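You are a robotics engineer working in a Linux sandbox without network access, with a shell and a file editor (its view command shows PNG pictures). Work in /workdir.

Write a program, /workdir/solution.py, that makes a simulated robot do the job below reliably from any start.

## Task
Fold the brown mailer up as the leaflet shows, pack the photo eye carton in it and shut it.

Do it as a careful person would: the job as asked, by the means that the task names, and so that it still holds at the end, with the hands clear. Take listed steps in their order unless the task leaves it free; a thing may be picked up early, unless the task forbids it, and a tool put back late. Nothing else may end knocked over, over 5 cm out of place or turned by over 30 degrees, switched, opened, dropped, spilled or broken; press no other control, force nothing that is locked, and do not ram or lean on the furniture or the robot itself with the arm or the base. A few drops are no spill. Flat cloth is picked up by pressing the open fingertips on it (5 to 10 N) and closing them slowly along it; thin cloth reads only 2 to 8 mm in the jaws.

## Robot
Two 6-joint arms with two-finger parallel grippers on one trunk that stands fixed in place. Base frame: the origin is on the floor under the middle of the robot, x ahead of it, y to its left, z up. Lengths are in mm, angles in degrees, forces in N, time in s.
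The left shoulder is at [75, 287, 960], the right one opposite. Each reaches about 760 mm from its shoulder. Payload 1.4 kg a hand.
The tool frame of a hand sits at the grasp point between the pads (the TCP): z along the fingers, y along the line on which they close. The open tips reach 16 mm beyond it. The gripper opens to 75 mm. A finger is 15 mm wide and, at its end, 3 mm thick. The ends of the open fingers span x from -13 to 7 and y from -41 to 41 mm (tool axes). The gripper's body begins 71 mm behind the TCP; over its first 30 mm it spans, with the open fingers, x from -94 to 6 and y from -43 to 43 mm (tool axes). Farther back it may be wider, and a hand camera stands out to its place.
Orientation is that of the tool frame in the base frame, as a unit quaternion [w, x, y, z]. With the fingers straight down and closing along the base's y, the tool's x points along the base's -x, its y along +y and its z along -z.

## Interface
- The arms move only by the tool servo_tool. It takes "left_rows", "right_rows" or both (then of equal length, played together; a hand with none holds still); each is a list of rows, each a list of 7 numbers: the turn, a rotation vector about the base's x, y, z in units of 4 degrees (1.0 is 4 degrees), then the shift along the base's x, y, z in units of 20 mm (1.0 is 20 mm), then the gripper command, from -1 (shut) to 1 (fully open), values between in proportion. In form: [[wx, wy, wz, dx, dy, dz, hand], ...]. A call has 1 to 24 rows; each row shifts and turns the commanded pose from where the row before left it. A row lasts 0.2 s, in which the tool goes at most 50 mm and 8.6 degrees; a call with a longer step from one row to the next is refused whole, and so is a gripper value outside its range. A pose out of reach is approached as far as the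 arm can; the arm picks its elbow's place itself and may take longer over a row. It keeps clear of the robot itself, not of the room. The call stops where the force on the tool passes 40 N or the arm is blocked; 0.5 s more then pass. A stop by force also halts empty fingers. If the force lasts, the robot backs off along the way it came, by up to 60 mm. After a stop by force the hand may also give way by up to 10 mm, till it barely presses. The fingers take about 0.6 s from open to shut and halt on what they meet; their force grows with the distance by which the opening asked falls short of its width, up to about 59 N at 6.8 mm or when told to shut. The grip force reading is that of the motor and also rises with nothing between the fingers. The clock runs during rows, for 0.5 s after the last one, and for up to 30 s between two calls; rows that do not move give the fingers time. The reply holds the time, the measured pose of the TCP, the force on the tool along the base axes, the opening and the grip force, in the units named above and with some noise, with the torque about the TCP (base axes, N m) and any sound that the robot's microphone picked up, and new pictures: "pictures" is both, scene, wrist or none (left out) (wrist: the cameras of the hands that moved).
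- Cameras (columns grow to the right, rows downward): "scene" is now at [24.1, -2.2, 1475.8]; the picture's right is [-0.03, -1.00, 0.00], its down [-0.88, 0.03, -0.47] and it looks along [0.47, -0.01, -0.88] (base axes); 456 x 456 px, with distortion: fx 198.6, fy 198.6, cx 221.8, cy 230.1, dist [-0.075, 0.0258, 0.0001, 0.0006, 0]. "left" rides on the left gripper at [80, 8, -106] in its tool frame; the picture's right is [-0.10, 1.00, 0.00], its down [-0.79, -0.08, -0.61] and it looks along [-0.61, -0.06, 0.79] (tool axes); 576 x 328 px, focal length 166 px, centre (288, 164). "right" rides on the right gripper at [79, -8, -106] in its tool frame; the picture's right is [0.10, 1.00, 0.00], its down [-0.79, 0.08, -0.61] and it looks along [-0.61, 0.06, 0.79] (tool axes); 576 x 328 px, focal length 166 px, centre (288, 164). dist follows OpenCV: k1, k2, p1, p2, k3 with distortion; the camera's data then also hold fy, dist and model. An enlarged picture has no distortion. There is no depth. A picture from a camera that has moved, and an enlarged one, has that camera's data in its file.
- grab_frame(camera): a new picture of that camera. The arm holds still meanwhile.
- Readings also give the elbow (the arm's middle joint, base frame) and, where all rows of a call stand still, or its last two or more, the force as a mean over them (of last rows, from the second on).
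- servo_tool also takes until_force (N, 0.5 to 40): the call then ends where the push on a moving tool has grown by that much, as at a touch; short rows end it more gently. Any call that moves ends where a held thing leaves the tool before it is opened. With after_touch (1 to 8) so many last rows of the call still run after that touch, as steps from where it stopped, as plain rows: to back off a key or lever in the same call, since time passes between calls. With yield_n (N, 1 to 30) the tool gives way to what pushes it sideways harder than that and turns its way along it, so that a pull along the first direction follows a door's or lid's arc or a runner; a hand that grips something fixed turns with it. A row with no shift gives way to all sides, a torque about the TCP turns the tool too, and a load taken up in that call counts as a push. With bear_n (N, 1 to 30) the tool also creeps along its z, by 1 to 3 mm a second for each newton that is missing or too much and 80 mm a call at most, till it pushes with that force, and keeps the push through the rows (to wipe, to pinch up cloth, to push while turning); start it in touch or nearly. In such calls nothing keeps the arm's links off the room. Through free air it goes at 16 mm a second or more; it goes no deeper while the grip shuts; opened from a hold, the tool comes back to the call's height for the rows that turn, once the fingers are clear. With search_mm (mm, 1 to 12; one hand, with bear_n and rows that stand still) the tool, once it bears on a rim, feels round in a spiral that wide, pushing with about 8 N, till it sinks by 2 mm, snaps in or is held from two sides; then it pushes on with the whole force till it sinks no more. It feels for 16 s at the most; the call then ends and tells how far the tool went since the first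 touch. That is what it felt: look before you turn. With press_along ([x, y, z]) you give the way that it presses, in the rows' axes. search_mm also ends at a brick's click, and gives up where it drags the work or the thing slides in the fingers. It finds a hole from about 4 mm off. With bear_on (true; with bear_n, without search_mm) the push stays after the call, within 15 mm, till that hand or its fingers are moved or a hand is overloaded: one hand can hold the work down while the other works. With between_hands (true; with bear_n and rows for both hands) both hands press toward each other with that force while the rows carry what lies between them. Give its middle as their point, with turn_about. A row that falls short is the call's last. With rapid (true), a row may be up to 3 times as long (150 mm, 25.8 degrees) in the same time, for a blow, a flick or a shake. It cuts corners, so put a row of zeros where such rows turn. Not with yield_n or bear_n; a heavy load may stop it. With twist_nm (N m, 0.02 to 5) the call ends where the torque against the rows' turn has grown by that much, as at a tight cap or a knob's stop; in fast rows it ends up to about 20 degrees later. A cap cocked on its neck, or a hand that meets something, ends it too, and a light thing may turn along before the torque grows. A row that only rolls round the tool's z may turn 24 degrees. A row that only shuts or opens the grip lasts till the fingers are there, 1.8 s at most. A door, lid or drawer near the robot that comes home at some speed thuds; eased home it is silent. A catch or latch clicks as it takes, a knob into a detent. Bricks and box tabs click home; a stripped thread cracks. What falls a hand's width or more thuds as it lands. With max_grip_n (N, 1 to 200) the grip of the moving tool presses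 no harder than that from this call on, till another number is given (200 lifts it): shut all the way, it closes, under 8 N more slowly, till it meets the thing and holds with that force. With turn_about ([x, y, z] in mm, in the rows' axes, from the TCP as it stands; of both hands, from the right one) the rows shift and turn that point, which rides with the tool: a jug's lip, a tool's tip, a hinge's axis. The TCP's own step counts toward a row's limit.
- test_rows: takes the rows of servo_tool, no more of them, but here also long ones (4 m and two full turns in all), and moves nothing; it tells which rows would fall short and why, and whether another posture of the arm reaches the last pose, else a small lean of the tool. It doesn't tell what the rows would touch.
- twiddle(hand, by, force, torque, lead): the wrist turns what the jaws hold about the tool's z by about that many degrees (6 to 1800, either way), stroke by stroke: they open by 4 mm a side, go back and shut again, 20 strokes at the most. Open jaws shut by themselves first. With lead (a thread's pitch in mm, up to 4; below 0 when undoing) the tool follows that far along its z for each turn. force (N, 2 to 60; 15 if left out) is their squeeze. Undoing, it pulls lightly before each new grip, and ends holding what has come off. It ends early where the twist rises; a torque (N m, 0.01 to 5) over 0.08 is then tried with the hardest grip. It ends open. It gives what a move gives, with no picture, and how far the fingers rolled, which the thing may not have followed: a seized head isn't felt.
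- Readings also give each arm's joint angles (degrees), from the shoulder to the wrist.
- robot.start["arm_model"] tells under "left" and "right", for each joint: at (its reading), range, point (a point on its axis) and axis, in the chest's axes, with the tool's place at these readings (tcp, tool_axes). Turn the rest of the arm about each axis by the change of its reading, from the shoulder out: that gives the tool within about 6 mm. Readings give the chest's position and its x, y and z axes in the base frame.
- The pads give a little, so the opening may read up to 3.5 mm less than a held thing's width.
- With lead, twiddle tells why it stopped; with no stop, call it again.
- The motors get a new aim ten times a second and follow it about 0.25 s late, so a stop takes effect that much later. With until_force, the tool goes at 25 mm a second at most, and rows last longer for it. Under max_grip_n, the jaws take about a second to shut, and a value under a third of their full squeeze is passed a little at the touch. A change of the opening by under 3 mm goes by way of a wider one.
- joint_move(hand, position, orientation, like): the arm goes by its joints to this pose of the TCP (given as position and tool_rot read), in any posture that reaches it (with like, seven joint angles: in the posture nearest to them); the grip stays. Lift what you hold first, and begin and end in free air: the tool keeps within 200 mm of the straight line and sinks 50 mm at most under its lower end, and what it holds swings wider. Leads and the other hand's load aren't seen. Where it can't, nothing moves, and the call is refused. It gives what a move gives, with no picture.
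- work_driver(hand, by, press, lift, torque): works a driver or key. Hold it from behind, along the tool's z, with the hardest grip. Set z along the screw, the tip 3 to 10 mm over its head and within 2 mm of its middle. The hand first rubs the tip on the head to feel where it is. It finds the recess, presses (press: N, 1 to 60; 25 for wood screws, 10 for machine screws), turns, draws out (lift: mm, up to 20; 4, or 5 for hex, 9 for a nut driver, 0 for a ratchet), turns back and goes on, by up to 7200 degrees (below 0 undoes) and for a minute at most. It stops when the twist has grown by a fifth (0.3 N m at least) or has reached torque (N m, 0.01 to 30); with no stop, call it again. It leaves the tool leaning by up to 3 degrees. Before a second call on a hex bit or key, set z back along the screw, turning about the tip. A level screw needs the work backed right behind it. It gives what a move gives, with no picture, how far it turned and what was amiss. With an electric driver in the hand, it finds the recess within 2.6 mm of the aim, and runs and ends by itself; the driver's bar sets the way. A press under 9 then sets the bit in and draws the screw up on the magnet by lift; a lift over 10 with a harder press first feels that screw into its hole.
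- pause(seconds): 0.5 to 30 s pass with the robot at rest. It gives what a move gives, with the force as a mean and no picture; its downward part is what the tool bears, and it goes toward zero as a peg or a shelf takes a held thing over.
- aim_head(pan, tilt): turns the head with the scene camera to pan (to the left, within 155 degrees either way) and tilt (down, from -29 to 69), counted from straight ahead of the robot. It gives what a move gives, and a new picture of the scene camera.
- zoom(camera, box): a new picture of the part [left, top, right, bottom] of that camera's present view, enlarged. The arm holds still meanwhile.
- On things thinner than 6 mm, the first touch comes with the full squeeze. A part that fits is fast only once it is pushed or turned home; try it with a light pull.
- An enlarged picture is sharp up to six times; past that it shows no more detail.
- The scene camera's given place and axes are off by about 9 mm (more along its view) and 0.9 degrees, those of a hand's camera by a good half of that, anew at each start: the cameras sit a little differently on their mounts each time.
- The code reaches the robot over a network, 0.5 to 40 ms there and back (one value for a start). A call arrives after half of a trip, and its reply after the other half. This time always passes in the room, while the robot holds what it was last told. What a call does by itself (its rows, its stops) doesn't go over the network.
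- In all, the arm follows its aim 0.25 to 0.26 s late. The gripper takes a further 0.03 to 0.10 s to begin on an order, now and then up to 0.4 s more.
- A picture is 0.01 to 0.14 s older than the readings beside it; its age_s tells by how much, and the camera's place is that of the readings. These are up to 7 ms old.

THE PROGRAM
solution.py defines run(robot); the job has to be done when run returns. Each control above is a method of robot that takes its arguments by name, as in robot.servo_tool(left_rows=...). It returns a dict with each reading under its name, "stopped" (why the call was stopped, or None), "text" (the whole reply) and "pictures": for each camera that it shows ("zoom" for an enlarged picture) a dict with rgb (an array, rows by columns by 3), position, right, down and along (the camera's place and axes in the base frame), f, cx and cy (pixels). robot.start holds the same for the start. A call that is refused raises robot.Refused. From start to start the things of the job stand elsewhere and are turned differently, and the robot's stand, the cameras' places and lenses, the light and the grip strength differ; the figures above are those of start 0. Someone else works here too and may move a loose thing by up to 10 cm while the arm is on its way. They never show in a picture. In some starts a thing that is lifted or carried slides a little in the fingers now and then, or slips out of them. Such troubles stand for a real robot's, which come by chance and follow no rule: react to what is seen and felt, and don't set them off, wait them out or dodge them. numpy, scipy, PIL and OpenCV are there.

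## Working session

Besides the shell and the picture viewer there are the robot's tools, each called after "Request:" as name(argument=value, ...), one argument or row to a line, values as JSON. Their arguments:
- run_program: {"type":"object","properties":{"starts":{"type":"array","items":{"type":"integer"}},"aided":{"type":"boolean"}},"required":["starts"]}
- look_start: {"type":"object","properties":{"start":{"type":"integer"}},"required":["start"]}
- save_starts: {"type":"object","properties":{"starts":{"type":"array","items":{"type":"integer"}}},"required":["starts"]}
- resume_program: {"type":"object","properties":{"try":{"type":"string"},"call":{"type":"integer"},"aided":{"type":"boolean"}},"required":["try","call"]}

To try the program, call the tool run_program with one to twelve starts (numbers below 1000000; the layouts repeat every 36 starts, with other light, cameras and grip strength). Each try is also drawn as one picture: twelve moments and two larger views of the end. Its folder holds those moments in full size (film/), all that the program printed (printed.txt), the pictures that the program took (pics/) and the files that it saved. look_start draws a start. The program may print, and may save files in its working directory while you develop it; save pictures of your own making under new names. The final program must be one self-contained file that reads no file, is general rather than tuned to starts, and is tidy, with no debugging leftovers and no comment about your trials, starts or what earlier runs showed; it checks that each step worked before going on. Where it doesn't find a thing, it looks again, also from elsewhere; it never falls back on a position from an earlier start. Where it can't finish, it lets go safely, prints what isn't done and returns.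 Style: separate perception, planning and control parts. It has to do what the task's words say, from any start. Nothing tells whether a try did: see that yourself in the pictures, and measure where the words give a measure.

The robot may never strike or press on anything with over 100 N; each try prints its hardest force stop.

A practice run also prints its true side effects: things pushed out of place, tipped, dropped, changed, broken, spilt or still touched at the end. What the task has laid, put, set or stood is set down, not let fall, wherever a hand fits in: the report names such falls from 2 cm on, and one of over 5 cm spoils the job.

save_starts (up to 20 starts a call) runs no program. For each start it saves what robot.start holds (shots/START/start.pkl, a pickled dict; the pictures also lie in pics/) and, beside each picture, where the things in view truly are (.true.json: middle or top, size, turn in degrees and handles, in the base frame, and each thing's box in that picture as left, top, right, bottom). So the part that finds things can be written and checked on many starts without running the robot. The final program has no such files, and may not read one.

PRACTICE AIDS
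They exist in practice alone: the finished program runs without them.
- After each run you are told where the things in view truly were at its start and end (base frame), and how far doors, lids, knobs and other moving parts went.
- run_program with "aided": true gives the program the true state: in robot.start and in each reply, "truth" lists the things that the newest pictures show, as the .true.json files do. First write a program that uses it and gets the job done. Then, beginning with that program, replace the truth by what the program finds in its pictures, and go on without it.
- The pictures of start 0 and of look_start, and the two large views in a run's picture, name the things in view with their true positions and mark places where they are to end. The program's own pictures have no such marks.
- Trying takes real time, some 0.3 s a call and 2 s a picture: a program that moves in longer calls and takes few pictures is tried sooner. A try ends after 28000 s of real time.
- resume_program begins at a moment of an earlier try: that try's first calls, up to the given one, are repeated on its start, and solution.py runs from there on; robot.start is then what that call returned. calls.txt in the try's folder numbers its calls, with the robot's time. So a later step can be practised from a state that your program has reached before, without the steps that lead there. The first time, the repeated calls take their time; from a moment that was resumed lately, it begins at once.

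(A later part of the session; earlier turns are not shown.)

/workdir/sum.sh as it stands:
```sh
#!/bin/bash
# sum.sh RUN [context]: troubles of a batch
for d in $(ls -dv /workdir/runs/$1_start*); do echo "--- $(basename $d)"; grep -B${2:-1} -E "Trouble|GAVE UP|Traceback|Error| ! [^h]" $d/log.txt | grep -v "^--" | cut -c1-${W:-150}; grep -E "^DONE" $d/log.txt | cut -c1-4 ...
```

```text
truly, at the start (base frame, mm): brown mailer middle [268.0, 78.0, 731.0], turned -73.0 degrees; photo eye carton middle [415.0, -144.0, 743.0], turned -57.0 degrees; brown mailer inside top [271.0, 79.0, 733.0], turned -73.0 degrees; brown mailer right inner wall middle [319.0, -94.0, 731.0], turned to 0.0 degrees (shut 90.0, open 0.0); brown mailer right wall top middle [311.0, -66.0, 731.0], turned to 0.0 degrees (shut 90.0, open 0.0); brown mailer back wall middle [347.0, 102.0, 731.0], turned to -0.0 degrees (shut 90.0, open 0.0); brown mailer right outer wall middle [302.0, -37.0, 731.0], turned to -0.0 degrees (shut 90.0, open 0.0); brown mailer left lid wing middle [397.0, 223.0, 731.0], turned to 0.0 degrees (shut 90.0, open 0.0); brown mailer lid middle [425.0, 125.0, 731.0], turned to -0.0 degrees (shut 90.0, open 0.0); brown mailer left back ear middle [313.0, 211.0, 731.0], turned to 0.0 degrees (shut 90.0, open 0.0); brown mailer right front ear middle [222.0, -55.0, 731.0], turned to -0.0 degrees (shut 90.0, open 0.0); brown mailer right back ear middle [379.0, -8.0, 731.0], turned to 0.0 degrees (shut 90.0, open 0.0); brown mailer left outer wall middle [233.0, 193.0, 731.0], turned to -0.0 degrees (shut 90.0, open 0.0); brown mailer tuck flap middle [499.0, 148.0, 731.0], turned to -0.0 degrees (shut 90.0, open 0.0); brown mailer left wall top middle [224.0, 222.0,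 731.0], turned to 0.0 degrees (shut 90.0, open 0.0); brown mailer right lid wing middle [455.0, 29.0, 731.0], turned to 0.0 degrees (shut 90.0, open 0.0)
truly, at the end (base frame, mm): brown mailer middle [398.0, 53.0, 731.0], turned -89.0 degrees; brown mailer inside top [402.0, 53.0, 733.0], turned -89.0 degrees; brown mailer left wall top middle [397.0, 143.0, 785.0], turned to 84.1 degrees (shut 90.0, open 0.0); brown mailer left front ear middle [365.0, 143.0, 757.0], turned to 89.5 degrees (shut 90.0, open 0.0); leaflet middle [622.0, 398.0, 863.0], turned -37.0 degrees; brown mailer left outer wall middle [397.0, 147.0, 758.0], turned to 89.5 degrees (shut 90.0, open 0.0); brown mailer left inner wall middle [397.0, 140.0, 759.0], turned to 95.1 degrees (shut 90.0, open 0.0); brown mailer left lid wing middle [397.0, 135.0, 763.0], turned to 92.1 degrees (shut 90.0, open 0.0); brown mailer left back ear middle [428.0, 144.0, 756.0], turned to 89.5 degrees (shut 90.0, open 0.0)
truly, parts that move: brown mailer right inner wall turns from 90 (shut) to 0 (open) degrees: 0 at the start, 0 to 112 on the way, 98.6 at the end; brown mailer right wall top turns from 90 (shut) to 0 (open) degrees: 0 at the start, -0.2 to 98.7 on the way, 80.5 at the end; brown mailer back wall turns from 90 (shut) to 0 (open) degrees: -0 at the start, -0.2 to 149.1 on the way, 91.4 at the end; brown mailer right outer wall turns from 90 (shut) to 0 (open) degrees: -0 at the start, -0 to 90.5 on the way, 89.5 at the end; brown mailer left lid wing turns from 90 (shut) to 0 (open) degrees: 0 at the start, 0 to 172 on the way, 92.1 at the end; brown mailer lid turns from 90 (shut) to 0 (open) degrees: -0 at the start, -39.1 to 91 on the way, 90.9 at the end; brown mailer left back ear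 turns from 90 (shut) to 0 (open) degrees: 0 at the start, -26.9 to 150.4 on the way, 89.5 at the end; brown mailer right front ear turns from 90 (shut) to 0 (open) degrees: -0 at the start, -25.1 to 159.1 on the way, 89.5 at the end

start 54: the program ran to its end; ended at 849 s after 527 calls; force stops 1, the hardest at 40 N; side effects: none; picture: runs/135_start54/film.png
truly, at the start (base frame, mm): brown mailer middle [361.0, 130.0, 731.0], turned -81.0 degrees; photo eye carton middle [636.0, -162.0, 743.0], turned 178.0 degrees; brown mailer inside top [365.0, 131.0, 733.0], turned -81.0 degrees; brown mailer left back ear middle [424.0, 256.0, 731.0], turned to 0.0 degrees (shut 90.0, open 0.0); brown mailer left outer wall middle [342.0, 249.0, 731.0], turned to -0.0 degrees (shut 90.0, open 0.0); brown mailer left wall top middle [338.0, 278.0, 731.0], turned to 0.0 degrees (shut 90.0, open 0.0); brown mailer left inner wall middle [333.0, 307.0, 731.0], turned to 0.0 degrees (shut 90.0, open 0.0); brown mailer left lid wing middle [509.0, 256.0, 731.0], turned to 0.0 degrees (shut 90.0, open 0.0); brown mailer back wall middle [443.0, 143.0, 731.0], turned to -0.0 degrees (shut 90.0, open 0.0); brown mailer left front ear middle [262.0, 231.0, 731.0], turned to -0.0 degrees (shut 90.0, open 0.0); brown mailer lid middle [523.0, 156.0, 731.0], turned to -0.0 degrees (shut 90.0, open 0.0); brown mailer front wall middle [279.0, 117.0, 731.0], turned to 0.0 degrees (shut 90.0, open 0.0); brown mailer tuck flap middle [600.0, 167.0, 731.0], turned to -0.0 degrees (shut 90.0, open 0.0); leaflet middle [665.0, 378.0, 863.0], turned -57.0 degrees; brown mailer right back ear middle [459.0, 29.0, 731.0], turned to 0.0 degrees (shut 90.0, open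 0.0); brown mailer right outer wall middle [379.0, 12.0, 731.0], turned to -0.0 degrees (shut 90.0, open 0.0)
truly, at the end (base frame, mm): brown mailer middle [375.0, 58.0, 731.0], turned -88.0 degrees; photo eye carton middle [376.0, 42.0, 746.0], turned -88.0 degrees; brown mailer inside top [379.0, 58.0, 733.0], turned -88.0 degrees; brown mailer left lid wing middle [371.0, 140.0, 802.0], turned to 88.9 degrees (shut 90.0, open 0.0); brown mailer left wall top middle [372.0, 148.0, 785.0], turned to 84.8 degrees (shut 90.0, open 0.0); brown mailer left front ear middle [339.0, 147.0, 758.0], turned to 89.5 degrees (shut 90.0, open 0.0); brown mailer left outer wall middle [372.0, 151.0, 758.0], turned to 89.5 degrees (shut 90.0, open 0.0); brown mailer left inner wall middle [372.0, 144.0, 759.0], turned to 94.4 degrees (shut 90.0, open 0.0); brown mailer left back ear middle [403.0, 149.0, 756.0], turned to 89.5 degrees (shut 90.0, open 0.0); brown mailer tuck flap middle [319.0, 56.0, 846.0], turned to 44.7 degrees (shut 90.0, open 0.0)
truly, parts that move: brown mailer left back ear turns from 90 (shut) to 0 (open) degrees: 0 at the start, -29.4 to 149.9 on the way, 89.5 at the end; brown mailer left outer wall turns from 90 (shut) to 0 (open) degrees: -0 at the start, -0 to 90.5 on the way, 89.5 at the end; brown mailer left wall top turns from 90 (shut) to 0 (open) degrees: 0 at the start, 0 to 99.1 on the way, 84.8 at the end; brown mailer left inner wall turns from 90 (shut) to 0 (open) degrees: 0 at the start, 0 to 109.7 on the way, 94.4 at the end; brown mailer left lid wing turns from 90 (shut) to 0 (open) degrees: 0 at the start, 0 to 171 on the way, 88.9 at the end; brown mailer back wall turns from 90 (shut) to 0 (open) degrees: -0 at the start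, -0.1 to 150.2 on the way, 91.4 at the end; brown mailer left front ear turns from 90 (shut) to 0 (open) degrees: -0 at the start, -22.1 to 156 on the way, 89.5 at the end; brown mailer lid turns from 90 (shut) to 0 (open) degrees: -0 at the start, -39.2 to 85.7 on the way, 52.2 at the end

start 55: the program ran to its end; ended at 787 s after 490 calls; force stops 0; side effects: none; picture: runs/135_start55/film.png
truly, at the start (base frame, mm): brown mailer middle [446.0, -2.0, 731.0], turned -24.0 degrees; photo eye carton middle [643.0, -182.0, 743.0], turned -164.0 degrees; brown mailer inside top [447.0, 2.0, 733.0], turned -24.0 degrees; brown mailer left wall top middle [309.0, 60.0, 731.0], turned to 0.0 degrees (shut 90.0, open 0.0); brown mailer left outer wall middle [336.0, 48.0, 731.0], turned to -0.0 degrees (shut 90.0, open 0.0); brown mailer left inner wall middle [282.0, 72.0, 731.0], turned to 0.0 degrees (shut 90.0, open 0.0); brown mailer left back ear middle [375.0, 120.0, 731.0], turned to 0.0 degrees (shut 90.0, open 0.0); brown mailer left front ear middle [308.0, -29.0, 731.0], turned to -0.0 degrees (shut 90.0, open 0.0); brown mailer front wall middle [412.0, -77.0, 731.0], turned to 0.0 degrees (shut 90.0, open 0.0); brown mailer left lid wing middle [421.0, 191.0, 731.0], turned to 0.0 degrees (shut 90.0, open 0.0); brown mailer back wall middle [480.0, 74.0, 731.0], turned to -0.0 degrees (shut 90.0, open 0.0); brown mailer right front ear middle [517.0, -123.0, 731.0], turned to -0.0 degrees (shut 90.0, open 0.0); brown mailer lid middle [513.0, 148.0, 731.0], turned to -0.0 degrees (shut 90.0, open 0.0); brown mailer right outer wall middle [555.0, -51.0, 731.0], turned to -0.0 degrees (shut 90.0, open 0.0); brown mailer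 tuck flap middle [545.0, 219.0, 731.0], turned to -0.0 degrees (shut 90.0, open 0.0); brown mailer right back ear middle [584.0, 26.0, 731.0], turned to 0.0 degrees (shut 90.0, open 0.0)
truly, at the end (base frame, mm): brown mailer middle [399.0, 41.0, 731.0], turned -92.0 degrees; photo eye carton middle [398.0, 24.0, 746.0], turned -92.0 degrees; brown mailer inside top [403.0, 41.0, 733.0], turned -92.0 degrees; brown mailer left front ear middle [370.0, 132.0, 758.0], turned to 89.5 degrees (shut 90.0, open 0.0); brown mailer left wall top middle [402.0, 131.0, 785.0], turned to 83.7 degrees (shut 90.0, open 0.0); brown mailer left lid wing middle [401.0, 122.0, 803.0], turned to 94.3 degrees (shut 90.0, open 0.0); brown mailer left outer wall middle [402.0, 135.0, 758.0], turned to 89.5 degrees (shut 90.0, open 0.0); brown mailer left inner wall middle [402.0, 128.0, 759.0], turned to 95.5 degrees (shut 90.0, open 0.0); brown mailer left back ear middle [433.0, 130.0, 756.0], turned to 89.5 degrees (shut 90.0, open 0.0)
truly, parts that move: brown mailer left wall top turns from 90 (shut) to 0 (open) degrees: 0 at the start, 0 to 98.3 on the way, 83.7 at the end; brown mailer left outer wall turns from 90 (shut) to 0 (open) degrees: -0 at the start, -0 to 90.5 on the way, 89.5 at the end; brown mailer left inner wall turns from 90 (shut) to 0 (open) degrees: 0 at the start, 0 to 109.8 on the way, 95.5 at the end; brown mailer left back ear turns from 90 (shut) to 0 (open) degrees: 0 at the start, -30 to 149.9 on the way, 89.5 at the end; brown mailer left front ear turns from 90 (shut) to 0 (open) degrees: -0 at the start, -4.9 to 158.2 on the way, 89.5 at the end; brown mailer front wall turns from 90 (shut) to 0 (open) degrees: 0 at the start, -2.2 to 137.3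 on the way, 87.9 at the end; brown mailer left lid wing turns from 90 (shut) to 0 (open) degrees: 0 at the start, 0 to 172 on the way, 94.3 at the end; brown mailer back wall turns from 90 (shut) to 0 (open) degrees: -0 at the start, -0.1 to 150.3 on the way, 91.4 at the end

start 58: the program ran to its end; ended at 659 s after 396 calls; force stops 0; side effects: none; picture: runs/135_start58/film.png
truly, at the start (base frame, mm): brown mailer middle [286.0, 167.0, 731.0], turned -14.0 degrees; photo eye carton middle [553.0, -57.0, 743.0], turned 114.0 degrees; brown mailer inside top [287.0, 171.0, 733.0], turned -14.0 degrees; brown mailer back wall middle [306.0, 248.0, 731.0], turned to -0.0 degrees (shut 90.0, open 0.0); brown mailer lid middle [326.0, 327.0, 731.0], turned to -0.0 degrees (shut 90.0, open 0.0); brown mailer right lid wing middle [425.0, 304.0, 731.0], turned to 0.0 degrees (shut 90.0, open 0.0); brown mailer right back ear middle [417.0, 219.0, 731.0], turned to 0.0 degrees (shut 90.0, open 0.0); brown mailer left lid wing middle [228.0, 353.0, 731.0], turned to 0.0 degrees (shut 90.0, open 0.0); brown mailer left back ear middle [195.0, 274.0, 731.0], turned to 0.0 degrees (shut 90.0, open 0.0); brown mailer tuck flap middle [345.0, 402.0, 731.0], turned to -0.0 degrees (shut 90.0, open 0.0); brown mailer right outer wall middle [403.0, 138.0, 731.0], turned to -0.0 degrees (shut 90.0, open 0.0); brown mailer left outer wall middle [170.0, 196.0, 731.0], turned to -0.0 degrees (shut 90.0, open 0.0); brown mailer right wall top middle [432.0, 131.0, 731.0], turned to 0.0 degrees (shut 90.0, open 0.0); brown mailer front wall middle [266.0, 87.0, 731.0], turned to 0.0 degrees (shut 90.0, open 0.0); brown mailer right inner wall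 middle [460.0, 124.0, 731.0], turned to 0.0 degrees (shut 90.0, open 0.0); brown mailer right front ear middle [378.0, 60.0, 731.0], turned to -0.0 degrees (shut 90.0, open 0.0)
truly, at the end (base frame, mm): brown mailer middle [264.0, 273.0, 731.0], turned -107.0 degrees; photo eye carton middle [377.0, 52.0, 743.0], turned -90.0 degrees; brown mailer inside top [268.0, 272.0, 733.0], turned -107.0 degrees; brown mailer left lid wing middle [352.0, 352.0, 841.0], turned to -0.2 degrees (shut 90.0, open 0.0); brown mailer left wall top middle [290.0, 360.0, 785.0], turned to 83.5 degrees (shut 90.0, open 0.0); brown mailer left front ear middle [259.0, 369.0, 757.0], turned to 89.5 degrees (shut 90.0, open 0.0); brown mailer left outer wall middle [291.0, 363.0, 758.0], turned to 89.5 degrees (shut 90.0, open 0.0); brown mailer left inner wall middle [289.0, 356.0, 759.0], turned to 95.6 degrees (shut 90.0, open 0.0); brown mailer tuck flap middle [325.0, 255.0, 917.0], turned to 0.4 degrees (shut 90.0, open 0.0); brown mailer left back ear middle [321.0, 350.0, 758.0], turned to 89.5 degrees (shut 90.0, open 0.0); brown mailer lid middle [322.0, 256.0, 839.0], turned to 0.3 degrees (shut 90.0, open 0.0); brown mailer front wall middle [209.0, 290.0, 758.0], turned to 89.0 degrees (shut 90.0, open 0.0); brown mailer back wall middle [319.0, 257.0, 758.0], turned to 87.4 degrees (shut 90.0, open 0.0); brown mailer right wall top middle [238.0, 187.0, 785.0], turned to 85.2 degrees (shut 90.0, open 0.0); brown mailer right front ear middle [207.0, 196.0, 757.0], turned to 89.5 degrees (shut 90.0, open 0.0); brown mailer right lid wing middle [294.0, 159.0, 841.0], turned to -1.4 degrees (shut 90.0, open 0.0)
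truly, parts that move: brown mailer back wall turns from 90 (shut) to 0 (open) degrees: -0 at the start, -0.1 to 150.1 on the way, 87.4 at the end; brown mailer lid turns from 90 (shut) to 0 (open) degrees: -0 at the start, -1.6 to 4.5 on the way, 0.3 at the end; brown mailer right lid wing turns from 90 (shut) to 0 (open) degrees: 0 at the start, -2.3 to 5.4 on the way, -1.4 at the end; brown mailer right back ear turns from 90 (shut) to 0 (open) degrees: 0 at the start, -14.9 to 155.4 on the way, 89.5 at the end; brown mailer left lid wing turns from 90 (shut) to 0 (open) degrees: 0 at the start, -0.2 to 1.4 on the way, -0.2 at the end; brown mailer left back ear turns from 90 (shut) to 0 (open) degrees: 0 at the start, -28.5 to 151.4 on the way, 89.5 at the end; brown mailer tuck flap turns from 90 (shut) to 0 (open) degrees: -0 at the start, -0 to 0.4 on the way, 0.4 at the end; brown mailer right outer wall turns from 90 (shut) to 0 (open) degrees: -0 at the start, -0 to 90.5 on the way, 89.5 at the end

start 82: the program ran to its end; ended at 836 s after 507 calls; force stops 0; side effects: none; picture: runs/135_start82/film.png
truly, at the start (base frame, mm): brown mailer middle [376.0, 81.0, 731.0], turned 15.0 degrees; photo eye carton middle [524.0, -151.0, 743.0], turned -152.0 degrees; brown mailer inside top [375.0, 85.0, 733.0], turned 15.0 degrees; brown mailer tuck flap middle [315.0, 316.0, 731.0], turned to -0.0 degrees (shut 90.0, open 0.0); brown mailer lid middle [335.0, 240.0, 731.0], turned to -0.0 degrees (shut 90.0, open 0.0); brown mailer left lid wing middle [236.0, 216.0, 731.0], turned to 0.0 degrees (shut 90.0, open 0.0); brown mailer right lid wing middle [432.0, 267.0, 731.0], turned to 0.0 degrees (shut 90.0, open 0.0);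 brown mailer back wall middle [355.0, 162.0, 731.0], turned to -0.0 degrees (shut 90.0, open 0.0); leaflet middle [630.0, 386.0, 863.0], turned -32.0 degrees; brown mailer left back ear middle [245.0, 131.0, 731.0], turned to 0.0 degrees (shut 90.0, open 0.0)
truly, at the end (base frame, mm): brown mailer middle [368.0, 66.0, 731.0], turned -87.0 degrees; photo eye carton middle [372.0, 51.0, 746.0], turned -86.0 degrees; brown mailer inside top [372.0, 66.0, 733.0], turned -87.0 degrees; brown mailer left wall top middle [363.0, 156.0, 785.0], turned to 84.0 degrees (shut 90.0, open 0.0); brown mailer left lid wing middle [362.0, 145.0, 803.0], turned to 96.1 degrees (shut 90.0, open 0.0); brown mailer left front ear middle [331.0, 154.0, 757.0], turned to 89.5 degrees (shut 90.0, open 0.0); brown mailer left outer wall middle [363.0, 159.0, 758.0], turned to 89.5 degrees (shut 90.0, open 0.0); brown mailer left inner wall middle [363.0, 152.0, 759.0], turned to 95.2 degrees (shut 90.0, open 0.0); brown mailer left back ear middle [394.0, 157.0, 756.0], turned to 89.5 degrees (shut 90.0, open 0.0); brown mailer tuck flap middle [313.0, 63.0, 846.0], turned to 47.7 degrees (shut 90.0, open 0.0); leaflet middle [630.0, 386.0, 863.0], turned -32.0 degrees
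truly, parts that move: brown mailer tuck flap turns from 90 (shut) to 0 (open) degrees: -0 at the start, -0.4 to 116.7 on the way, 47.7 at the end; brown mailer lid turns from 90 (shut) to 0 (open) degrees: -0 at the start, -41.2 to 85.8 on the way, 51.5 at the end; brown mailer left lid wing turns from 90 (shut) to 0 (open) degrees: 0 at the start, 0 to 172 on the way, 96.1 at the end; brown mailer right lid wing turns from 90 (shut) to 0 (open) degrees: 0 at the start, -1.5 to 172 on the way, 89.3 at the end; brown mailer back wall turns from 90 (shut) to 0 (open) degrees: -0 at the start, -0.2 to 149.1 on the way, 91.4 at the end; brown mailer left back ear turns from 90 (shut) to 0 (open) degrees: 0 at the start, -26.9 to 148.6 on the way, 89.5 at the end; brown mailer right back ear turns from 90 (shut) to 0 (open) degrees: 0 at the start, -13.2 to 155.7 on the way, 89.5 at the end; brown mailer front wall turns from 90 (shut) to 0 (open) degrees: 0 at the start, -7.5 to 138.7 on the way, 89 at the end
```

```bash
cd /workdir
W=170 ./sum.sh 135 1
```

```text
--- 135_start20
#205 look fold_side 0.88 err[-0.4  0.8]-0.1 mv[ 1. -6.]-1 Lo18/?
Trouble in the step "lock the side wall on the left": the front wall is not between the fingers.
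   stop r [91.9 -9.1  6.5] F [0.5 0.3 3.4] q [ 53.  67.  51.  58. 105.  47.] in follow
Trouble in the step "lock the side wall on the right": stopped in row 9 (right hand): the force on the tool passed its limit at 40 N (the readings are from after the stop
DONE track 6.0 raise_back:l33 calls 547 real 1074s cpu 75s sim 876s 

--- 135_start21
DONE track 16.0 calls 531 real 1076s cpu 53s sim 849s 

--- 135_start24
#85 look calibrate 0.97 err[0.1 1.2]0.3 mv[-0. -1.]-0 
   #91 ! left hand out of reach, approached as far as the arm can: row 3 (row 3: the arm would meet the robot's body; s
   stop r [ 300.  -286.3  197.8] F [-4.  -0.8 -1.9] q [-31.   3. 110.  67.  91. -33.] in follow
Trouble in the step "crease the front and back walls": an arm came too near to the robot.
   #92 ! left hand out of reach, approached as far as the arm can: row 4 (row 4: the arm would meet the robot's body; s
 #327 r [88.  -6.4 16.2] e [-2.5 -0.4  1.8] 1d o9.6 g25 f7 
   #328 ! stopped in row 10 (right hand): the force on the tool passed its limit at 40 N (the readings are from after th
   stop r [90.7 -8.   6.3] F [-1.2 -0.   3.9] q [ 57.  71.  44.  57. 105.  47.] in follow
Trouble in the step "lock the side wall on the right": stopped in row 10 (right hand): the force on the tool passed its limit at 40 N (the readings are from after the sto
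 #357 r [89.6 -6.8 17.5] e [-0.9 -0.8 -0.7] 1d o9.2 g32 f7 
   #358 ! stopped in row 10 (right hand): the force on the tool passed its limit at 40 N (the readings are from after th
   stop r [92.5 -7.8  6.2] F [ 2.6 -2.5  1.5] q [ 57.  69.  47.  56. 105.  47.] in follow
Trouble in the step "lock the side wall on the right": stopped in row 10 (right hand): the force on the tool passed its limit at 40 N (the readings are from after the sto
DONE track 7.0 calls 597 real 1174s cpu 86s sim 984s 

--- 135_start54
#85 look calibrate 0.99 err[0.6 0.7]0.2 mv[-1. -1.]-0 
   #97 ! stopped in row 2 (left hand): the force on the tool passed its limit at 40 N (the readings are from after the 
   stop r [ 62.4 -60.5  30.3] F [ 1.2 -1.9  1.5] q [ 26.  33. 137. -22.  69.  78.] in follow
Trouble in the step "crease the front and back walls": stopped in row 2 (left hand): the force on the tool passed its limit at 40 N (the readings are from after the stop)
DONE track 11.0 calls 527 real 1036s cpu 62s sim 849s 

--- 135_start55
DONE track 10.0 calls 490 real 946s cpu 51s sim 787s 

--- 135_start56
#546 look shut_lid 0.84 err[-1.   0.8]-0.3 mv[ 2. -1.]0 B93/91 lid50/51 flap86/48
Trouble in the step "shut the lid": the lid does not stay shut.
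#570 look lean_on 0.82 err[-1.5  1.3]-0.2 mv[ 2. -1.]0 
   #571 ! right hand out of reach, approached as far as the arm can: row 24 (row 24: the arm would meet the robot's body
   stop r [165.2 -69.6 111.9] F [3.1 0.7 3.3] q [ 70.  24. 160. -65. 123. -58.] in follow
Trouble in the step "shut the lid": an arm came too near to the robot.
   #572 ! right hand out of reach, approached as far as the arm can: row 4 (row 4: the arm would meet the robot's body; 
#602 look lean_on 0.85 err[-1.2  1. ]-0.1 mv[ 1. -1.]0 
   #603 ! right hand out of reach, approached as far as the arm can: row 23 (row 23: the arm would meet the robot's body
   stop r [179.1 -72.6 121.4] F [2.8 0.5 2.4] q [ 72.  18. 157. -54. 127. -51.] in follow
Trouble in the step "shut the lid": an arm came too near to the robot.
   #604 ! right hand out of reach, approached as far as the arm can: row 4 (row 4: the arm would meet the robot's body; 
#634 look lean_on 0.86 err[-1.2  1.1]-0.1 mv[ 1. -1.]0 
   #635 ! right hand out of reach, approached as far as the arm can: row 24 (row 24: the arm would meet the robot's body
   stop r [180.6 -72.1 124.5] F [ 3.  -0.5  2.4] q [ 74.  18. 153. -49. 129. -50.] in follow
Trouble in the step "shut the lid": an arm came too near to the robot.
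   #636 ! right hand out of reach, approached as far as the arm can: row 4 (row 4: the arm would meet the robot's body; 
places d266 0 sc(422,78,-54) wa(434,46,-54) le(470,31,-54) ri(410,170,-90) li(386,134,-90) 0.2
GAVE UP shut the lid Lo=90 Lt=87 Li=92 Lw=92 LF=90 LB=90 Ro=90 Rt=83 Ri=96 F=90 B=91 lid=50 Rw=89 RF=90 RB=89 flap=49
track 8.0 raise_back:l32 calls 642 real 1207s cpu 150s sim 1046s 

--- 135_start57
DONE track 12.0 raise_back:l32 calls 527 real 991s cpu 54s sim 838s 

--- 135_start58
#319 look pack 0.90 err[-0.6  1.2]0.0 mv[-8. -5.]-0 
Trouble in the step "pack the carton": the carton is not between the fingers.
#390 look pack -3.48 -3.35 -1.31 -0.99 err[166.1 166.4]17.7 mv[-209. -108.]-18 
Trouble in the step "pack the carton": the mailer does not look as it should.
#393 look attempt -1.32 -1.00 err[166.1 166.4]17.7 mv[-209. -108.]-18 F88/89
Trouble in the step "pack the carton": the mailer does not look as it should.
#396 look attempt -1.31 -0.99 err[166.1 166.4]17.7 mv[-209. -108.]-18 F88/89
Trouble in the step "pack the carton": the mailer does not look as it should.
GAVE UP pack the carton Lo=90 Ro=90 F=89 B=87 lid=0 flap=0 Lw=-0 Rw=-1 LF=90 LB=90 RB=90 Rt=85 Ri=94 RF=90 Lt=84 Li=96
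track 6.0 raise_back:l32 calls 396 real 786s cpu 56s sim 652s 

--- 135_start82
DONE track 7.0 calls 507 real 1078s cpu 82s sim 836s 

--- 135_start93
DONE track 6.0 calls 493 real 953s cpu 53s sim 800s 

--- 135_start129
#352 look pack -3.48 -3.33 -1.67 -1.26 err[164.2 180.4]22.3 mv[-220. -104.]-22 
Trouble in the step "pack the carton": the mailer does not look as it should.
#355 look attempt -1.67 -1.25 err[164.2 180.4]22.3 mv[-220. -104.]-22 F86/90
Trouble in the step "pack the carton": the mailer does not look as it should.
#358 look attempt -1.68 -1.24 err[164.2 180.4]22.3 mv[-220. -104.]-22 F86/90
Trouble in the step "pack the carton": the mailer does not look as it should.
#361 look attempt -1.67 -1.25 err[164.2 180.4]22.3 mv[-220. -104.]-22 F86/90
Trouble in the step "pack the carton": the mailer does not look as it should.
GAVE UP pack the carton Lo=90 Lt=83 Li=96 B=88 lid=0 flap=0 Lw=1 LB=90 Ro=90 Rt=84 F=90 LF=90 RF=90 RB=90 Ri=96 Rw=-1
track 9.0 raise_back:l33 calls 361 real 733s cpu 56s sim 619s 
```

```bash
cd /workdir && for s in 56 21; do echo "-- $s"; sed -n '/== .* shut_lid/,/Trouble\|DONE/p' runs/135_start$s/log.txt | cut -c1-150; done; for s in 57 93 20 24; do echo "-- $s"; sed -n '/== .* shut_lid/,/Trouble\|DONE/p' runs/135_start$s/log.txt | sed -n '8,15p' | cut -c1-150; done; for s in 54 55 82; do grep "look shut_lid" runs/135_start$s/log.txt; done
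```

```text
-- 56
== #451 shut_lid t920
 #457 r [ 13.6  35.7 183.5] e [ 1.6  0.6 -0.9] 1d o75.2 g0 f7 
 #462 r [ 11.2  34.4 138.6] e [-0.8  1.3  4.3] 1d o75.2 g0 f4 
 #466 r [ 12.7   8.  134.8] e [0.7 1.6 1.2] 0d o75.2 g0 f9 F=89 B=86 lid=18 flap=62 Lw=92 Rw=89 dM[ 1.6 -1.1]0
 #469 r [ 12.2  -3.8 132.9] e [0.2 2.8 2.4] 1d o75.2 g0 f8 F=89 B=88 lid=22 flap=62 Lw=92 Rw=89 dM[ 1.6 -1.1]0
 #473 r [ 10.8 -25.3 123.2] e [-1.2 -0.9  1.7] 1d o75.2 g0 f8 F=89 B=92 lid=33 flap=62 Lw=92 Rw=89 dM[ 1.6 -1.1]0
 #478 r [ 12.9 -35.7 114.8] e [0.9 0.9 2.2] 0d o75.2 g0 f7 F=89 B=92 lid=44 flap=62 Lw=92 Rw=89 dM[ 1.6 -1.1]0
 #482 r [ 11.  -47.6 100.5] e [-1.  -2.2 -2.7] 1d o75.2 g0 f5 F=89 B=92 lid=59 flap=62 Lw=92 Rw=89 dM[ 1.6 -1.1]0
 #485 r [ 11.5 -42.8  99.3] e [-0.5 -3.6 -0.1] 0d o62.1 g0 f6 F=89 B=92 lid=58 flap=61 Lw=92 Rw=89 dM[ 1.6 -1.1]0
 #488 r [ 13.7 -39.   94.2] e [ 1.7 -2.6 -1.8] 1d o57.0 g0 f5 F=89 lid=59 flap=68 Lw=92 Rw=89 B=141 dM[ 1.5 -1. ]0
 #492 r [ 12.  -34.6  90.8] e [ 0.  -1.7 -0.2] 0d o49.4 g0 f6 F=89 lid=59 flap=84 Lw=92 Rw=89 B=142 dM[ 1.8 -1. ]0
 #496 r [ 11.3 -33.1  86.3] e [-0.7 -4.7 -0.8] 1d o43.0 g0 f5 F=89 lid=62 flap=97 Lw=92 Rw=89 B=143 dM[ 2.1 -0.9]0
 #500 r [ 10.3 -37.2  81.8] e [-1.7 -2.   2.2] 0d o43.6 g2 f6 F=89 lid=64 flap=95 Lw=92 Rw=89 B=145 dM[ 2.1 -0.9]0
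 #504 r [  8.6 -36.8  79.9] e [-3.4  0.1  7.1] 1d o44.3 g6 f12 F=90 lid=64 flap=98 Lw=92 Rw=89 B=145 dM[ 2.1 -0.9]0
 #507 r [ 12.3 -43.9  77.6] e [ 0.3 -1.9 -2.4] 0d o51.7 g1 f2 F=90 lid=68 flap=78 Lw=92 Rw=89 B=148 dM[ 2.1 -0.9]0
 #512 r [ 13.2 -46.3  82.3] e [1.2 4.6 1. ] 1d o65.2 g1 f6 F=90 lid=65 flap=63 Lw=92 Rw=89 B=146 dM[ 2.1 -0.9]0
 #516 r [ 11.5 -52.1  83.2] e [-0.5  2.1  1.4] 0d o67.8 g1 f5 F=90 lid=70 flap=62 Lw=92 Rw=89 B=150 dM[ 2.1 -0.9]0
 #522 r [ 13.5 -58.9  66.3] e [ 1.5 -1.2  0.9] 1d o67.7 g0 f3 F=90 lid=84 flap=62 Lw=92 Rw=89 B=161 dM[ 2.1 -0.9]0
 #526 r [ 13.7 -58.8  61.9] e [ 1.7 -0.8  6.2] 0d o67.5 g0 f14 F=90 lid=86 flap=43 Lw=92 Rw=89 B=162 dM[ 2.1 -0.9]0
 #528 r [ 13.2 -58.4  62.8] e [ 1.2 -0.3  2.9] 0d o67.5 g0 f3 F=90 lid=86 flap=45 Lw=92 Rw=89 B=162 dM[ 2.1 -0.9]0
 #530 r [ 11.3 -56.5  79.2] e [-0.7  1.5 -0.6] 0d o67.9 g0 f2 F=90 lid=74 flap=48 Lw=92 Rw=89 B=152 dM[ 2.1 -0.9]0
 #532 r [ 52.1 -54.7 139.6] e [ 0.1  3.3 -0.3] 0d o67.8 g0 f5 F=90 B=91 lid=51 flap=48 Lw=92 Rw=89 dM[ 2.1 -1. ]0
 #534 r [185.3 -56.8 148.6] e [ 3.3  1.2 -1.2] 1d o67.8 g0 f5 F=90 B=91 lid=51 flap=48 Lw=92 Rw=89 dM[ 2.1 -1. ]0
 #537 l [86.6 15.6 56.7] e [-2.4  0.6 -0.3] 1d o0.0 g40 f4 F=90 B=91 lid=51 flap=48 Lw=92 Rw=89 dM[ 2.3 -1.1]0
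 #539 l [89.4 17.6 69.5] e [ 0.4  2.6 -0.5] 1d o0.0 g40 f1 F=90 B=91 lid=51 flap=48 Lw=92 Rw=89 dM[ 2.1 -1. ]0
 #541 l [133.6  -1.8 105.6] e [-0.4  3.2 -1.4] 1d o0.0 g40 f2 F=90 B=91 lid=51 flap=48 Lw=92 Rw=89 dM[ 2.1 -1. ]0
 #543 l [179.1 -11.1 123.9] e [ 0.1  3.9 -3.1] 1d o0.0 g40 f5 F=90 B=91 lid=51 flap=48 Lw=92 Rw=89 dM[ 2.1 -1. ]0
#546 look shut_lid 0.84 err[-1.   0.8]-0.3 mv[ 2. -1.]0 B93/91 lid50/51 flap86/48
Trouble in the step "shut the lid": the lid does not stay shut.
-- 21
== #437 shut_lid t968
 #443 r [ 10.6  33.8 187.8] e [-1.4 -0.5  3.5] 1d o74.5 g0 f4 
 #448 r [ 12.8  29.9 133. ] e [ 0.8 -2.4 -1.3] 1d o74.5 g0 f5 
 #452 r [ 11.3   8.2 134. ] e [-0.7  1.9  0.4] 1d o74.6 g1 f8 F=89 B=88 lid=13 flap=58 Lw=89 Rw=90 dM[ 0.6 -1.7]-0
 #455 r [ 10.9  -5.  132.9] e [-1.1  1.6  2.5] 1d o74.6 g1 f7 F=89 B=91 lid=16 flap=58 Lw=89 Rw=90 dM[ 0.6 -1.7]-0
 #459 r [ 10.4 -20.4 125. ] e [-1.6  4.1  3.4] 1d o74.6 g1 f6 F=89 B=92 lid=28 flap=58 Lw=89 Rw=90 dM[ 0.6 -1.7]-0
 #464 r [ 11.2 -37.4 111.8] e [-0.8 -0.8 -0.8] 0d o74.6 g1 f5 F=88 B=92 lid=45 flap=58 Lw=89 Rw=90 dM[ 0.6 -1.7]-0
 #468 r [ 13.6 -44.3 102.5] e [ 1.6  1.1 -0.7] 0d o74.6 g1 f3 F=88 B=92 lid=55 flap=58 Lw=89 Rw=90 dM[ 0.6 -1.7]-0
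 #471 r [ 13.7 -43.7 100.6] e [ 1.7 -4.  -0.2] 1d o62.9 g1 f5 F=88 lid=58 flap=58 Lw=89 Rw=90 B=140 dM[ 0.4 -1.5]-0
 #475 r [ 13.1 -40.5  92.8] e [ 1.1 -4.  -3.2] 1d o56.9 g0 f4 F=88 lid=60 flap=69 Lw=89 Rw=90 B=142 dM[ 0.4 -1.5]-0
 #479 r [ 12.1 -35.2  89.9] e [ 0.1 -2.3 -1.2] 0d o50.8 g1 f4 F=88 lid=59 flap=88 Lw=89 Rw=90 B=141 dM[ 0.4 -1.5]-0
 #483 r [ 10.5 -32.5  85.3] e [-1.5 -4.1 -1.8] 1d o43.2 g1 f3 F=88 lid=62 flap=102 Lw=89 Rw=90 B=142 dM[ 0.4 -1.5]-0
 #487 r [  9.6 -36.8  80.4] e [-2.4 -2.2  1.5] 1d o43.6 g4 f9 F=88 lid=64 flap=99 Lw=89 Rw=90 B=145 dM[ 0.4 -1.5]-0
 #491 r [  9.9 -36.8  69.3] e [-2.1 -0.8 -3.1] 1d o43.0 g0 f6 F=88 lid=72 flap=102 Lw=89 Rw=90 B=151 dM[ 0.3 -1.1]-0
 #495 r [ 11.2 -40.2  70.8] e [-0.8  1.6  1.5] 1d o51.3 g1 f4 F=86 lid=70 flap=99 Lw=89 Rw=90 B=150 dM[ 0.3 -1.1]-0
 #500 r [ 10.5 -47.1  73. ] e [-1.5  3.2  2.3] 1d o64.9 g1 f4 F=86 lid=70 flap=99 Lw=89 Rw=90 B=150 dM[ 0.3 -1.1]-0
 #504 r [ 11.1 -50.2  72.9] e [-0.9  2.7  1.8] 0d o68.0 g1 f3 F=86 lid=75 flap=98 Lw=89 Rw=90 B=154 dM[ 0.7 -1.6]-0
 #507 r [ 17.9 -66.6  58.5] e [  5.9 -12.9  -6.6] 3d o67.9 g1 f6 F=86 lid=90 flap=89 Lw=89 Rw=90 B=166 dM[ 0.7 -1.6]-0
 #511 r [ 15.5 -59.6  55.4] e [ 3.5 -5.6 -0.4] 1d o67.5 g0 f10 F=86 lid=91 flap=88 Lw=89 Rw=90 B=167 dM[ 0.7 -1.6]-0
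 #513 r [ 12.7 -56.3  57.6] e [ 0.7 -2.2 -2.2] 0d o68.1 g0 f2 F=86 lid=91 flap=88 Lw=89 Rw=90 B=167 dM[ 0.7 -1.6]-0
 #515 r [ 12.5 -56.2  78.6] e [ 0.5 -2.2 -1.2] 0d o68.1 g0 f3 F=86 lid=91 flap=88 Lw=89 Rw=90 B=167 dM[ 0.7 -1.6]-0
 #517 r [ 48.6 -52.7 139.6] e [-3.4  1.4 -0.2] 1d o68.1 g0 f2 F=86 B=91 lid=91 flap=88 Lw=89 Rw=90 dM[ 0.8 -1.7]-0
 #519 r [183.6 -52.5 150.3] e [1.6 1.6 0.5] 1d o68.1 g0 f5 F=86 B=91 lid=91 flap=88 Lw=89 dM[ 0.9 -1.6]-0
 #522 l [88.1 11.8 56.8] e [-0.9 -3.2 -0.2] 1d o0.0 g39 f4 F=86 B=91 lid=91 flap=88 Lw=89 Rw=90 dM[ 0.8 -1.7]-0
 #524 l [88.9 15.7 70.3] e [-0.1  0.7  0.3] 0d o0.0 g39 f2 F=86 B=91 lid=91 flap=88 Lw=89 Rw=90 dM[ 1.3 -1.3]-0
 #526 l [132.8  -3.9 106.3] e [-1.2  1.1 -0.7] 1d o0.0 g38 f5 F=86 B=91 lid=91 flap=88 Lw=89 Rw=90 dM[ 1.3 -1.3]-0
 #528 l [178.5 -14.5 125.4] e [-0.5  0.5 -1.6] 1d o0.0 g38 f2 F=86 B=91 lid=91 flap=88 Lw=89 Rw=90 dM[ 1.3 -1.3]-0
#531 look shut_lid 0.78 err[-0.6  1.1]0.2 mv[ 1. -1.]-0 B92/? lid88/? flap90/?
DONE Lo=90 Lt=83 Li=96 B=91 lid=91 flap=88 Lw=89 LB=90 Ro=90 Rt=85 F=86 Rw=90 LF=90 RF=90 RB=90 Ri=94
-- 57
 #464 r [ 10.7 -46.5 103.2] e [-1.3 -1.1  0. ] 0d o74.8 g0 f5 F=88 B=92 lid=56 flap=57 Lw=100 Rw=92 dM[ 0.9 -1.4]0
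 #467 r [ 11.5 -44.7 100.3] e [-0.5 -4.9 -0.9] 1d o63.0 g0 f5 F=88 lid=59 flap=57 Lw=100 Rw=92 B=140 dM[ 1.  -1.4]-0
 #471 r [ 15.6 -40.1  94. ] e [ 3.6 -3.7 -2. ] 1d o57.5 g0 f4 F=88 lid=59 flap=70 Lw=100 Rw=92 B=141 dM[ 1.  -1.4]-0
 #475 r [ 12.  -35.   91.1] e [-0.  -2.2  0.1] 1d o50.7 g1 f4 F=88 lid=62 flap=85 Lw=100 Rw=92 B=143 dM[ 1.  -1.4]-0
 #479 r [ 11.5 -31.5  85.6] e [-0.5 -3.1 -1.5] 1d o43.2 g1 f3 F=88 lid=62 flap=106 Lw=100 Rw=92 B=142 dM[ 1. -1.]0
 #483 r [ 10.9 -37.5  78.4] e [-1.1 -3.8 -0.4] 1d o43.5 g2 f6 F=88 lid=66 flap=101 Lw=100 Rw=92 B=146 dM[ 1. -1.]0
 #487 r [ 11.5 -38.8  70.2] e [-0.5 -3.6 -1.7] 1d o43.1 g2 f6 F=88 lid=72 flap=101 Lw=100 Rw=92 B=150 dM[ 1. -1.]0
 #491 r [ 11.7 -41.8  73. ] e [-0.3  2.   2.7] 1d o51.3 g1 f6 F=84 lid=70 flap=97 Lw=100 Rw=92 B=149 dM[ 1. -1.]0
-- 93
 #430 r [ 11.7 -44.4 103.8] e [-0.3  1.   0.7] 0d o75.0 g0 f4 F=89 B=92 lid=54 flap=56 Lw=94 Rw=89 dM[ 0.4 -1.5]-0
 #433 r [ 11.7 -44.2 101.6] e [-0.3 -4.4  0.2] 1d o63.2 g0 f6 F=89 B=92 lid=57 flap=56 Lw=94 Rw=89 dM[ 0.7 -2.5]-1
 #437 r [ 14.3 -40.5  93. ] e [ 2.3 -4.  -3. ] 1d o57.2 g0 f4 F=89 lid=59 flap=72 Lw=94 Rw=89 B=142 dM[ 0.7 -2.6]-1
 #441 r [ 14.4 -35.5  89.2] e [ 2.4 -2.7 -1.9] 1d o51.4 g1 f3 F=89 lid=60 flap=90 Lw=94 Rw=89 B=142 dM[ 0.7 -2.6]-1
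 #445 r [ 13.5 -30.6  84.9] e [ 1.5 -2.2 -2.2] 1d o43.5 g1 f2 F=89 lid=61 flap=110 Lw=94 Rw=89 B=141 dM[ 0.7 -2.6]-1
 #449 r [ 12.9 -35.9  75.9] e [ 0.9 -3.3 -2.5] 1d o44.0 g3 f6 F=89 lid=67 flap=106 Lw=94 Rw=89 B=146 dM[ 0.7 -2.6]-1
 #453 r [ 12.5 -37.2  68.5] e [ 0.5 -3.  -3.1] 1d o44.0 g2 f5 F=88 lid=72 flap=106 Lw=94 Rw=89 B=150 dM[ 0.7 -2.6]-1
 #457 r [ 12.2 -40.6  69.3] e [0.2 1.6 0.7] 1d o51.2 g0 f5 F=84 lid=72 flap=97 Lw=94 Rw=89 B=151 dM[ 0.7 -2.6]-1
-- 20
 #484 r [ 10.  -46.2 103.3] e [-2.  -0.9  0.2] 1d o75.2 g0 f3 F=90 B=92 lid=57 flap=59 Lw=90 Rw=93 dM[ 1.7 -1.5]-0
 #487 r [ 10.5 -44.9 100.9] e [-1.5 -5.4  0.5] 1d o62.3 g0 f6 F=90 B=92 lid=58 flap=59 Lw=90 Rw=93 dM[ 2.  -2.5]-1
 #490 r [ 15.7 -38.9  93.3] e [ 3.7 -2.5 -2.7] 1d o58.0 g1 f6 F=90 lid=59 flap=72 Lw=90 Rw=93 B=141 dM[ 2.2 -2.4]-1
 #494 r [ 14.  -36.9  89.3] e [ 2.  -4.  -1.7] 1d o50.5 g1 f4 F=90 lid=61 flap=85 Lw=90 Rw=93 B=143 dM[ 2.2 -2.4]-1
 #498 r [ 12.7 -29.3  86.5] e [ 0.7 -0.9 -0.6] 0d o43.6 g1 f3 F=90 lid=62 flap=109 Lw=90 Rw=93 B=143 dM[ 2.1 -2. ]-1
 #502 r [ 11.5 -35.7  81.1] e [-0.5 -3.8  2.4] 0d o43.9 g2 f11 F=90 lid=64 flap=101 Lw=90 Rw=93 B=144 dM[ 2.1 -2. ]-1
 #506 r [  7.8 -36.4  71.2] e [-4.2 -2.7  0.5] 1d o43.3 g0 f5 F=90 lid=70 flap=104 Lw=90 Rw=93 B=149 dM[ 2.1 -2. ]-1
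 #510 r [ 12.4 -40.7  72.9] e [0.4 0.8 1.8] 0d o51.0 g1 f2 F=90 lid=70 flap=103 Lw=90 Rw=93 B=149 dM[ 2.1 -2. ]-1
-- 24
 #533 r [ 12.7 -47.  100.5] e [ 0.7 -1.6 -2.7] 1d o74.8 g0 f3 F=90 lid=59 flap=57 Lw=92 Rw=92 B=141 dM[-0.3 -1.3]0
 #536 r [ 12.7 -44.1 101.3] e [ 0.7 -4.4  0.1] 1d o63.1 g0 f4 F=90 lid=58 flap=57 Lw=92 Rw=92 B=140 dM[ 0.2 -1.9]-0
 #540 r [ 11.9 -40.7  93.6] e [-0.1 -4.3 -2.4] 1d o57.2 g0 f5 F=90 lid=60 flap=70 Lw=92 Rw=92 B=142 dM[ 0.2 -1.9]-0
 #544 r [ 11.7 -35.7  90.4] e [-0.3 -2.8 -0.7] 1d o50.8 g1 f4 F=90 lid=61 flap=86 Lw=92 Rw=92 B=143 dM[ 0.2 -1.9]-0
 #548 r [ 11.7 -31.8  85.7] e [-0.3 -3.4 -1.4] 1d o43.7 g2 f3 F=90 lid=62 flap=105 Lw=92 Rw=92 B=143 dM[ 0.1 -1.3]0
 #552 r [ 10.2 -36.9  77.5] e [-1.8 -3.  -1.5] 1d o43.2 g2 f7 F=90 lid=67 flap=103 Lw=92 Rw=92 B=147 dM[ 0.1 -1.3]0
 #556 r [ 11.4 -37.7  72. ] e [-0.6 -2.1 -0.3] 0d o43.0 g1 f6 F=90 lid=71 flap=102 Lw=92 Rw=92 B=150 dM[ 0.1 -1.3]0
 #560 r [ 12.6 -41.7  72.6] e [0.6 1.  0.6] 0d o51.4 g1 f2 F=89 lid=71 flap=102 Lw=92 Rw=92 B=150 dM[ 0.1 -1.3]0
#527 look shut_lid 0.84 err[0.2 1.4]0.2 mv[-0. -2.]-1 B93/? lid88/? flap90/45
#490 look shut_lid 0.82 err[0.6 2. ]0.3 mv[-1. -2.]-0 B93/? lid88/? flap90/?
#507 look shut_lid 0.79 err[0.3 0.7]0.2 mv[-0. -2.]-0 B92/? lid88/? flap90/48
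```

```bash
cd /workdir && for s in 129 58; do echo "-- $s"; sed -n '/== .* pack/,/Trouble.*look as/p' runs/135_start$s/log.txt | cut -c1-170; ls runs/135_start$s/pics/*.png | xargs -n1 basename | tail -34 | sed 's/_zoom.png//' | tr '\n' ' '; done
```

```text
-- 129
== #290 pack t614
#294 look bring 0.80 err[-0.9  1. ]-0.0 mv[-0.  0.]0 F87/90
#298 look pack 0.91 err[-0.5  0.6]0.1 mv[-4. -3.]-2 
#299 carton carton_is_packed [574. -39. 115.] 26 1.0 err[1.8 4.5]4 z13 tilt0
#300 carton find_carton [578. -40. 112.] 26 0.1 err[0.1 0.9]1 z13 tilt0
transfer -2.5 back [ 0.  -0.1  1. ] x [-1.  0.  0.]
#303 carton carton_offset [533. -12. 110.] 26 0.4 err[-2.3 -6. ]-1 z13 tilt0
#306 carton find_carton [533. -12. 110.] 26 -0.3 err[-14.9 -17.3]-1 z13 tilt0
#307 carton find_carton [533. -12. 110.] 26 -0.3 err[-14.9 -17.3]-1 z13 tilt0
transfer -2.1 back [ 0.  -0.1  1. ] x [-1.  0.  0.]
#310 carton carton_offset [514.  -0. 110.] 26 0.4 err[ 2.5 -3.7]-0 z13 tilt0
#313 carton find_carton [514.  -0. 110.] 26 -0.3 err[ 2.5 -3.7]-0 z13 tilt0
#314 carton find_carton [514.  -0. 110.] 26 -0.3 err[ 2.5 -3.7]-0 z13 tilt0
transfer -0.7 back [ 0.7 -0.1  0.7] x [ 0.7  0.1 -0.7]
#317 carton carton_offset [514.  -0. 110.] 26 -0.8 err[ 2.5 -3.7]-0 z13 tilt0
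#325 carton find_carton [511. -88. 104.] 26 1.4 err[0.1 1.5]1 z13 tilt0
#326 carton find_carton [511. -88. 104.] 26 -0.6 err[0.1 1.5]1 z13 tilt0
transfer 0.8 back [-0.  -0.2  1. ] x [ 1. -0. -0.]
#329 carton carton_offset [516. -89. 102.] 26 0.8 err[-1.9 -2.7]-1 z13 tilt0
#338 look pack 0.94 err[-0.6  0.9]0.3 mv[ 1. -1.]-0 
#352 look pack -3.48 -3.33 -1.67 -1.26 err[164.2 180.4]22.3 mv[-220. -104.]-22 
Trouble in the step "pack the carton": the mailer does not look as it should.
279 283 299 306 312 332 336 340 341 342 346_right.png 349 350 353_right.png 356 357 360_right.png 369 370 373_right.png 383 394 395 396 397 398 399 400 401 402 403 404 405 406 -- 58
== #285 pack t626
#289 look bring 0.84 err[-0.5  1.1]0.3 mv[0. 4.]-1 F88/89
#293 look pack 0.92 err[-0.7  1.3]0.4 mv[ 0. -1.]-0 
#294 carton carton_is_packed [552. -45. 112.] 26 0.7 err[2.2 2.2]-2 z13 tilt0
#295 carton find_carton [555. -47. 114.] 26 -0.5 err[0.1 0.9]-0 z13 tilt0
transfer -2.1 back [ 0.  -0.1  1. ] x [-1. -0. -0.]
#298 carton carton_offset [559. -44. 114.] 26 0.4 err[ 0.9 -4.2]0 z13 tilt0
#306 carton find_carton [513. -89. 112.] 26 1.4 err[0.9 0.1]2 z13 tilt0
#307 carton find_carton [513. -89. 112.] 26 -0.6 err[0.9 0.1]2 z13 tilt0
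transfer 0.5 back [ 0.4 -0.1  0.9] x [ 0.9  0.  -0.4]
#310 carton carton_offset [513. -89. 112.] 26 0.8 err[0.9 0.1]2 z13 tilt0
#319 look pack 0.90 err[-0.6  1.2]0.0 mv[-8. -5.]-0 
Trouble in the step "pack the carton": the carton is not between the fingers.
#323 look attempt 0.89 err[-0.2  0.7]-0.0 mv[ 0. -1.]0 F88/?
#324 look pack 0.89 err[-0.2  0.8]-0.0 mv[ 0. -1.]0 
#325 carton carton_is_packed [526. -61.  17.] 26 0.7 err[ 22.2 -22.3]86 z13 tilt0
#326 carton find_carton [513. -89. 112.] 26 0.7 err[0.9 0.1]2 z13 tilt0
transfer 0.8 back [-0.  -0.2  1. ] x [1. 0. 0.]
#329 carton carton_offset [518. -87. 112.] 26 0.5 err[ 0.7 -5.4]1 z13 tilt0
#337 carton find_carton [513. -89. 112.] 26 1.3 err[1.  0.1]1 z13 tilt0
#338 carton find_carton [513. -89. 112.] 26 0.7 err[1.  0.1]1 z13 tilt0
transfer 0.8 back [-0.  -0.2  1. ] x [1. 0. 0.]
#341 carton carton_offset [518. -87. 112.] 26 0.6 err[ 0.3 -5.3]1 z13 tilt0
#349 carton find_carton [513. -89. 112.] 26 1.3 err[1.  0.1]1 z13 tilt0
#350 carton find_carton [513. -89. 112.] 26 -0.6 err[1.  0.1]1 z13 tilt0
transfer 0.8 back [-0.  -0.2  1. ] x [1. 0. 0.]
#353 carton carton_offset [517. -87. 112.] 26 0.5 err[ 1.  -4.9]1 z13 tilt0
#361 carton find_carton [513. -88. 113.] 26 1.5 err[ 0.3 -0.2]2 z13 tilt0
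#362 carton find_carton [513. -88. 113.] 26 -0.6 err[ 0.3 -0.2]2 z13 tilt0
transfer 0.8 back [-0.  -0.2  1. ] x [1. 0. 0.]
#366 carton carton_offset [517. -89. 110.] 26 0.9 err[-2.1 -3. ]-1 z13 tilt0
#376 look pack 0.95 err[-0.7  1.2]0.0 mv[ 1. -1.]-0 
#390 look pack -3.48 -3.35 -1.31 -0.99 err[166.1 166.4]17.7 mv[-209. -108.]-18 
Trouble in the step "pack the carton": the mailer does not look as it should.
334 335 336 339_right.png 348 349 352_right.png 361 365 366 367 368 369 372_right.png 380 381 384_right.png 393 394 397_right.png 405 406 411_right.png 421 433 434 435 436 437 438 439 440 441 442 
```

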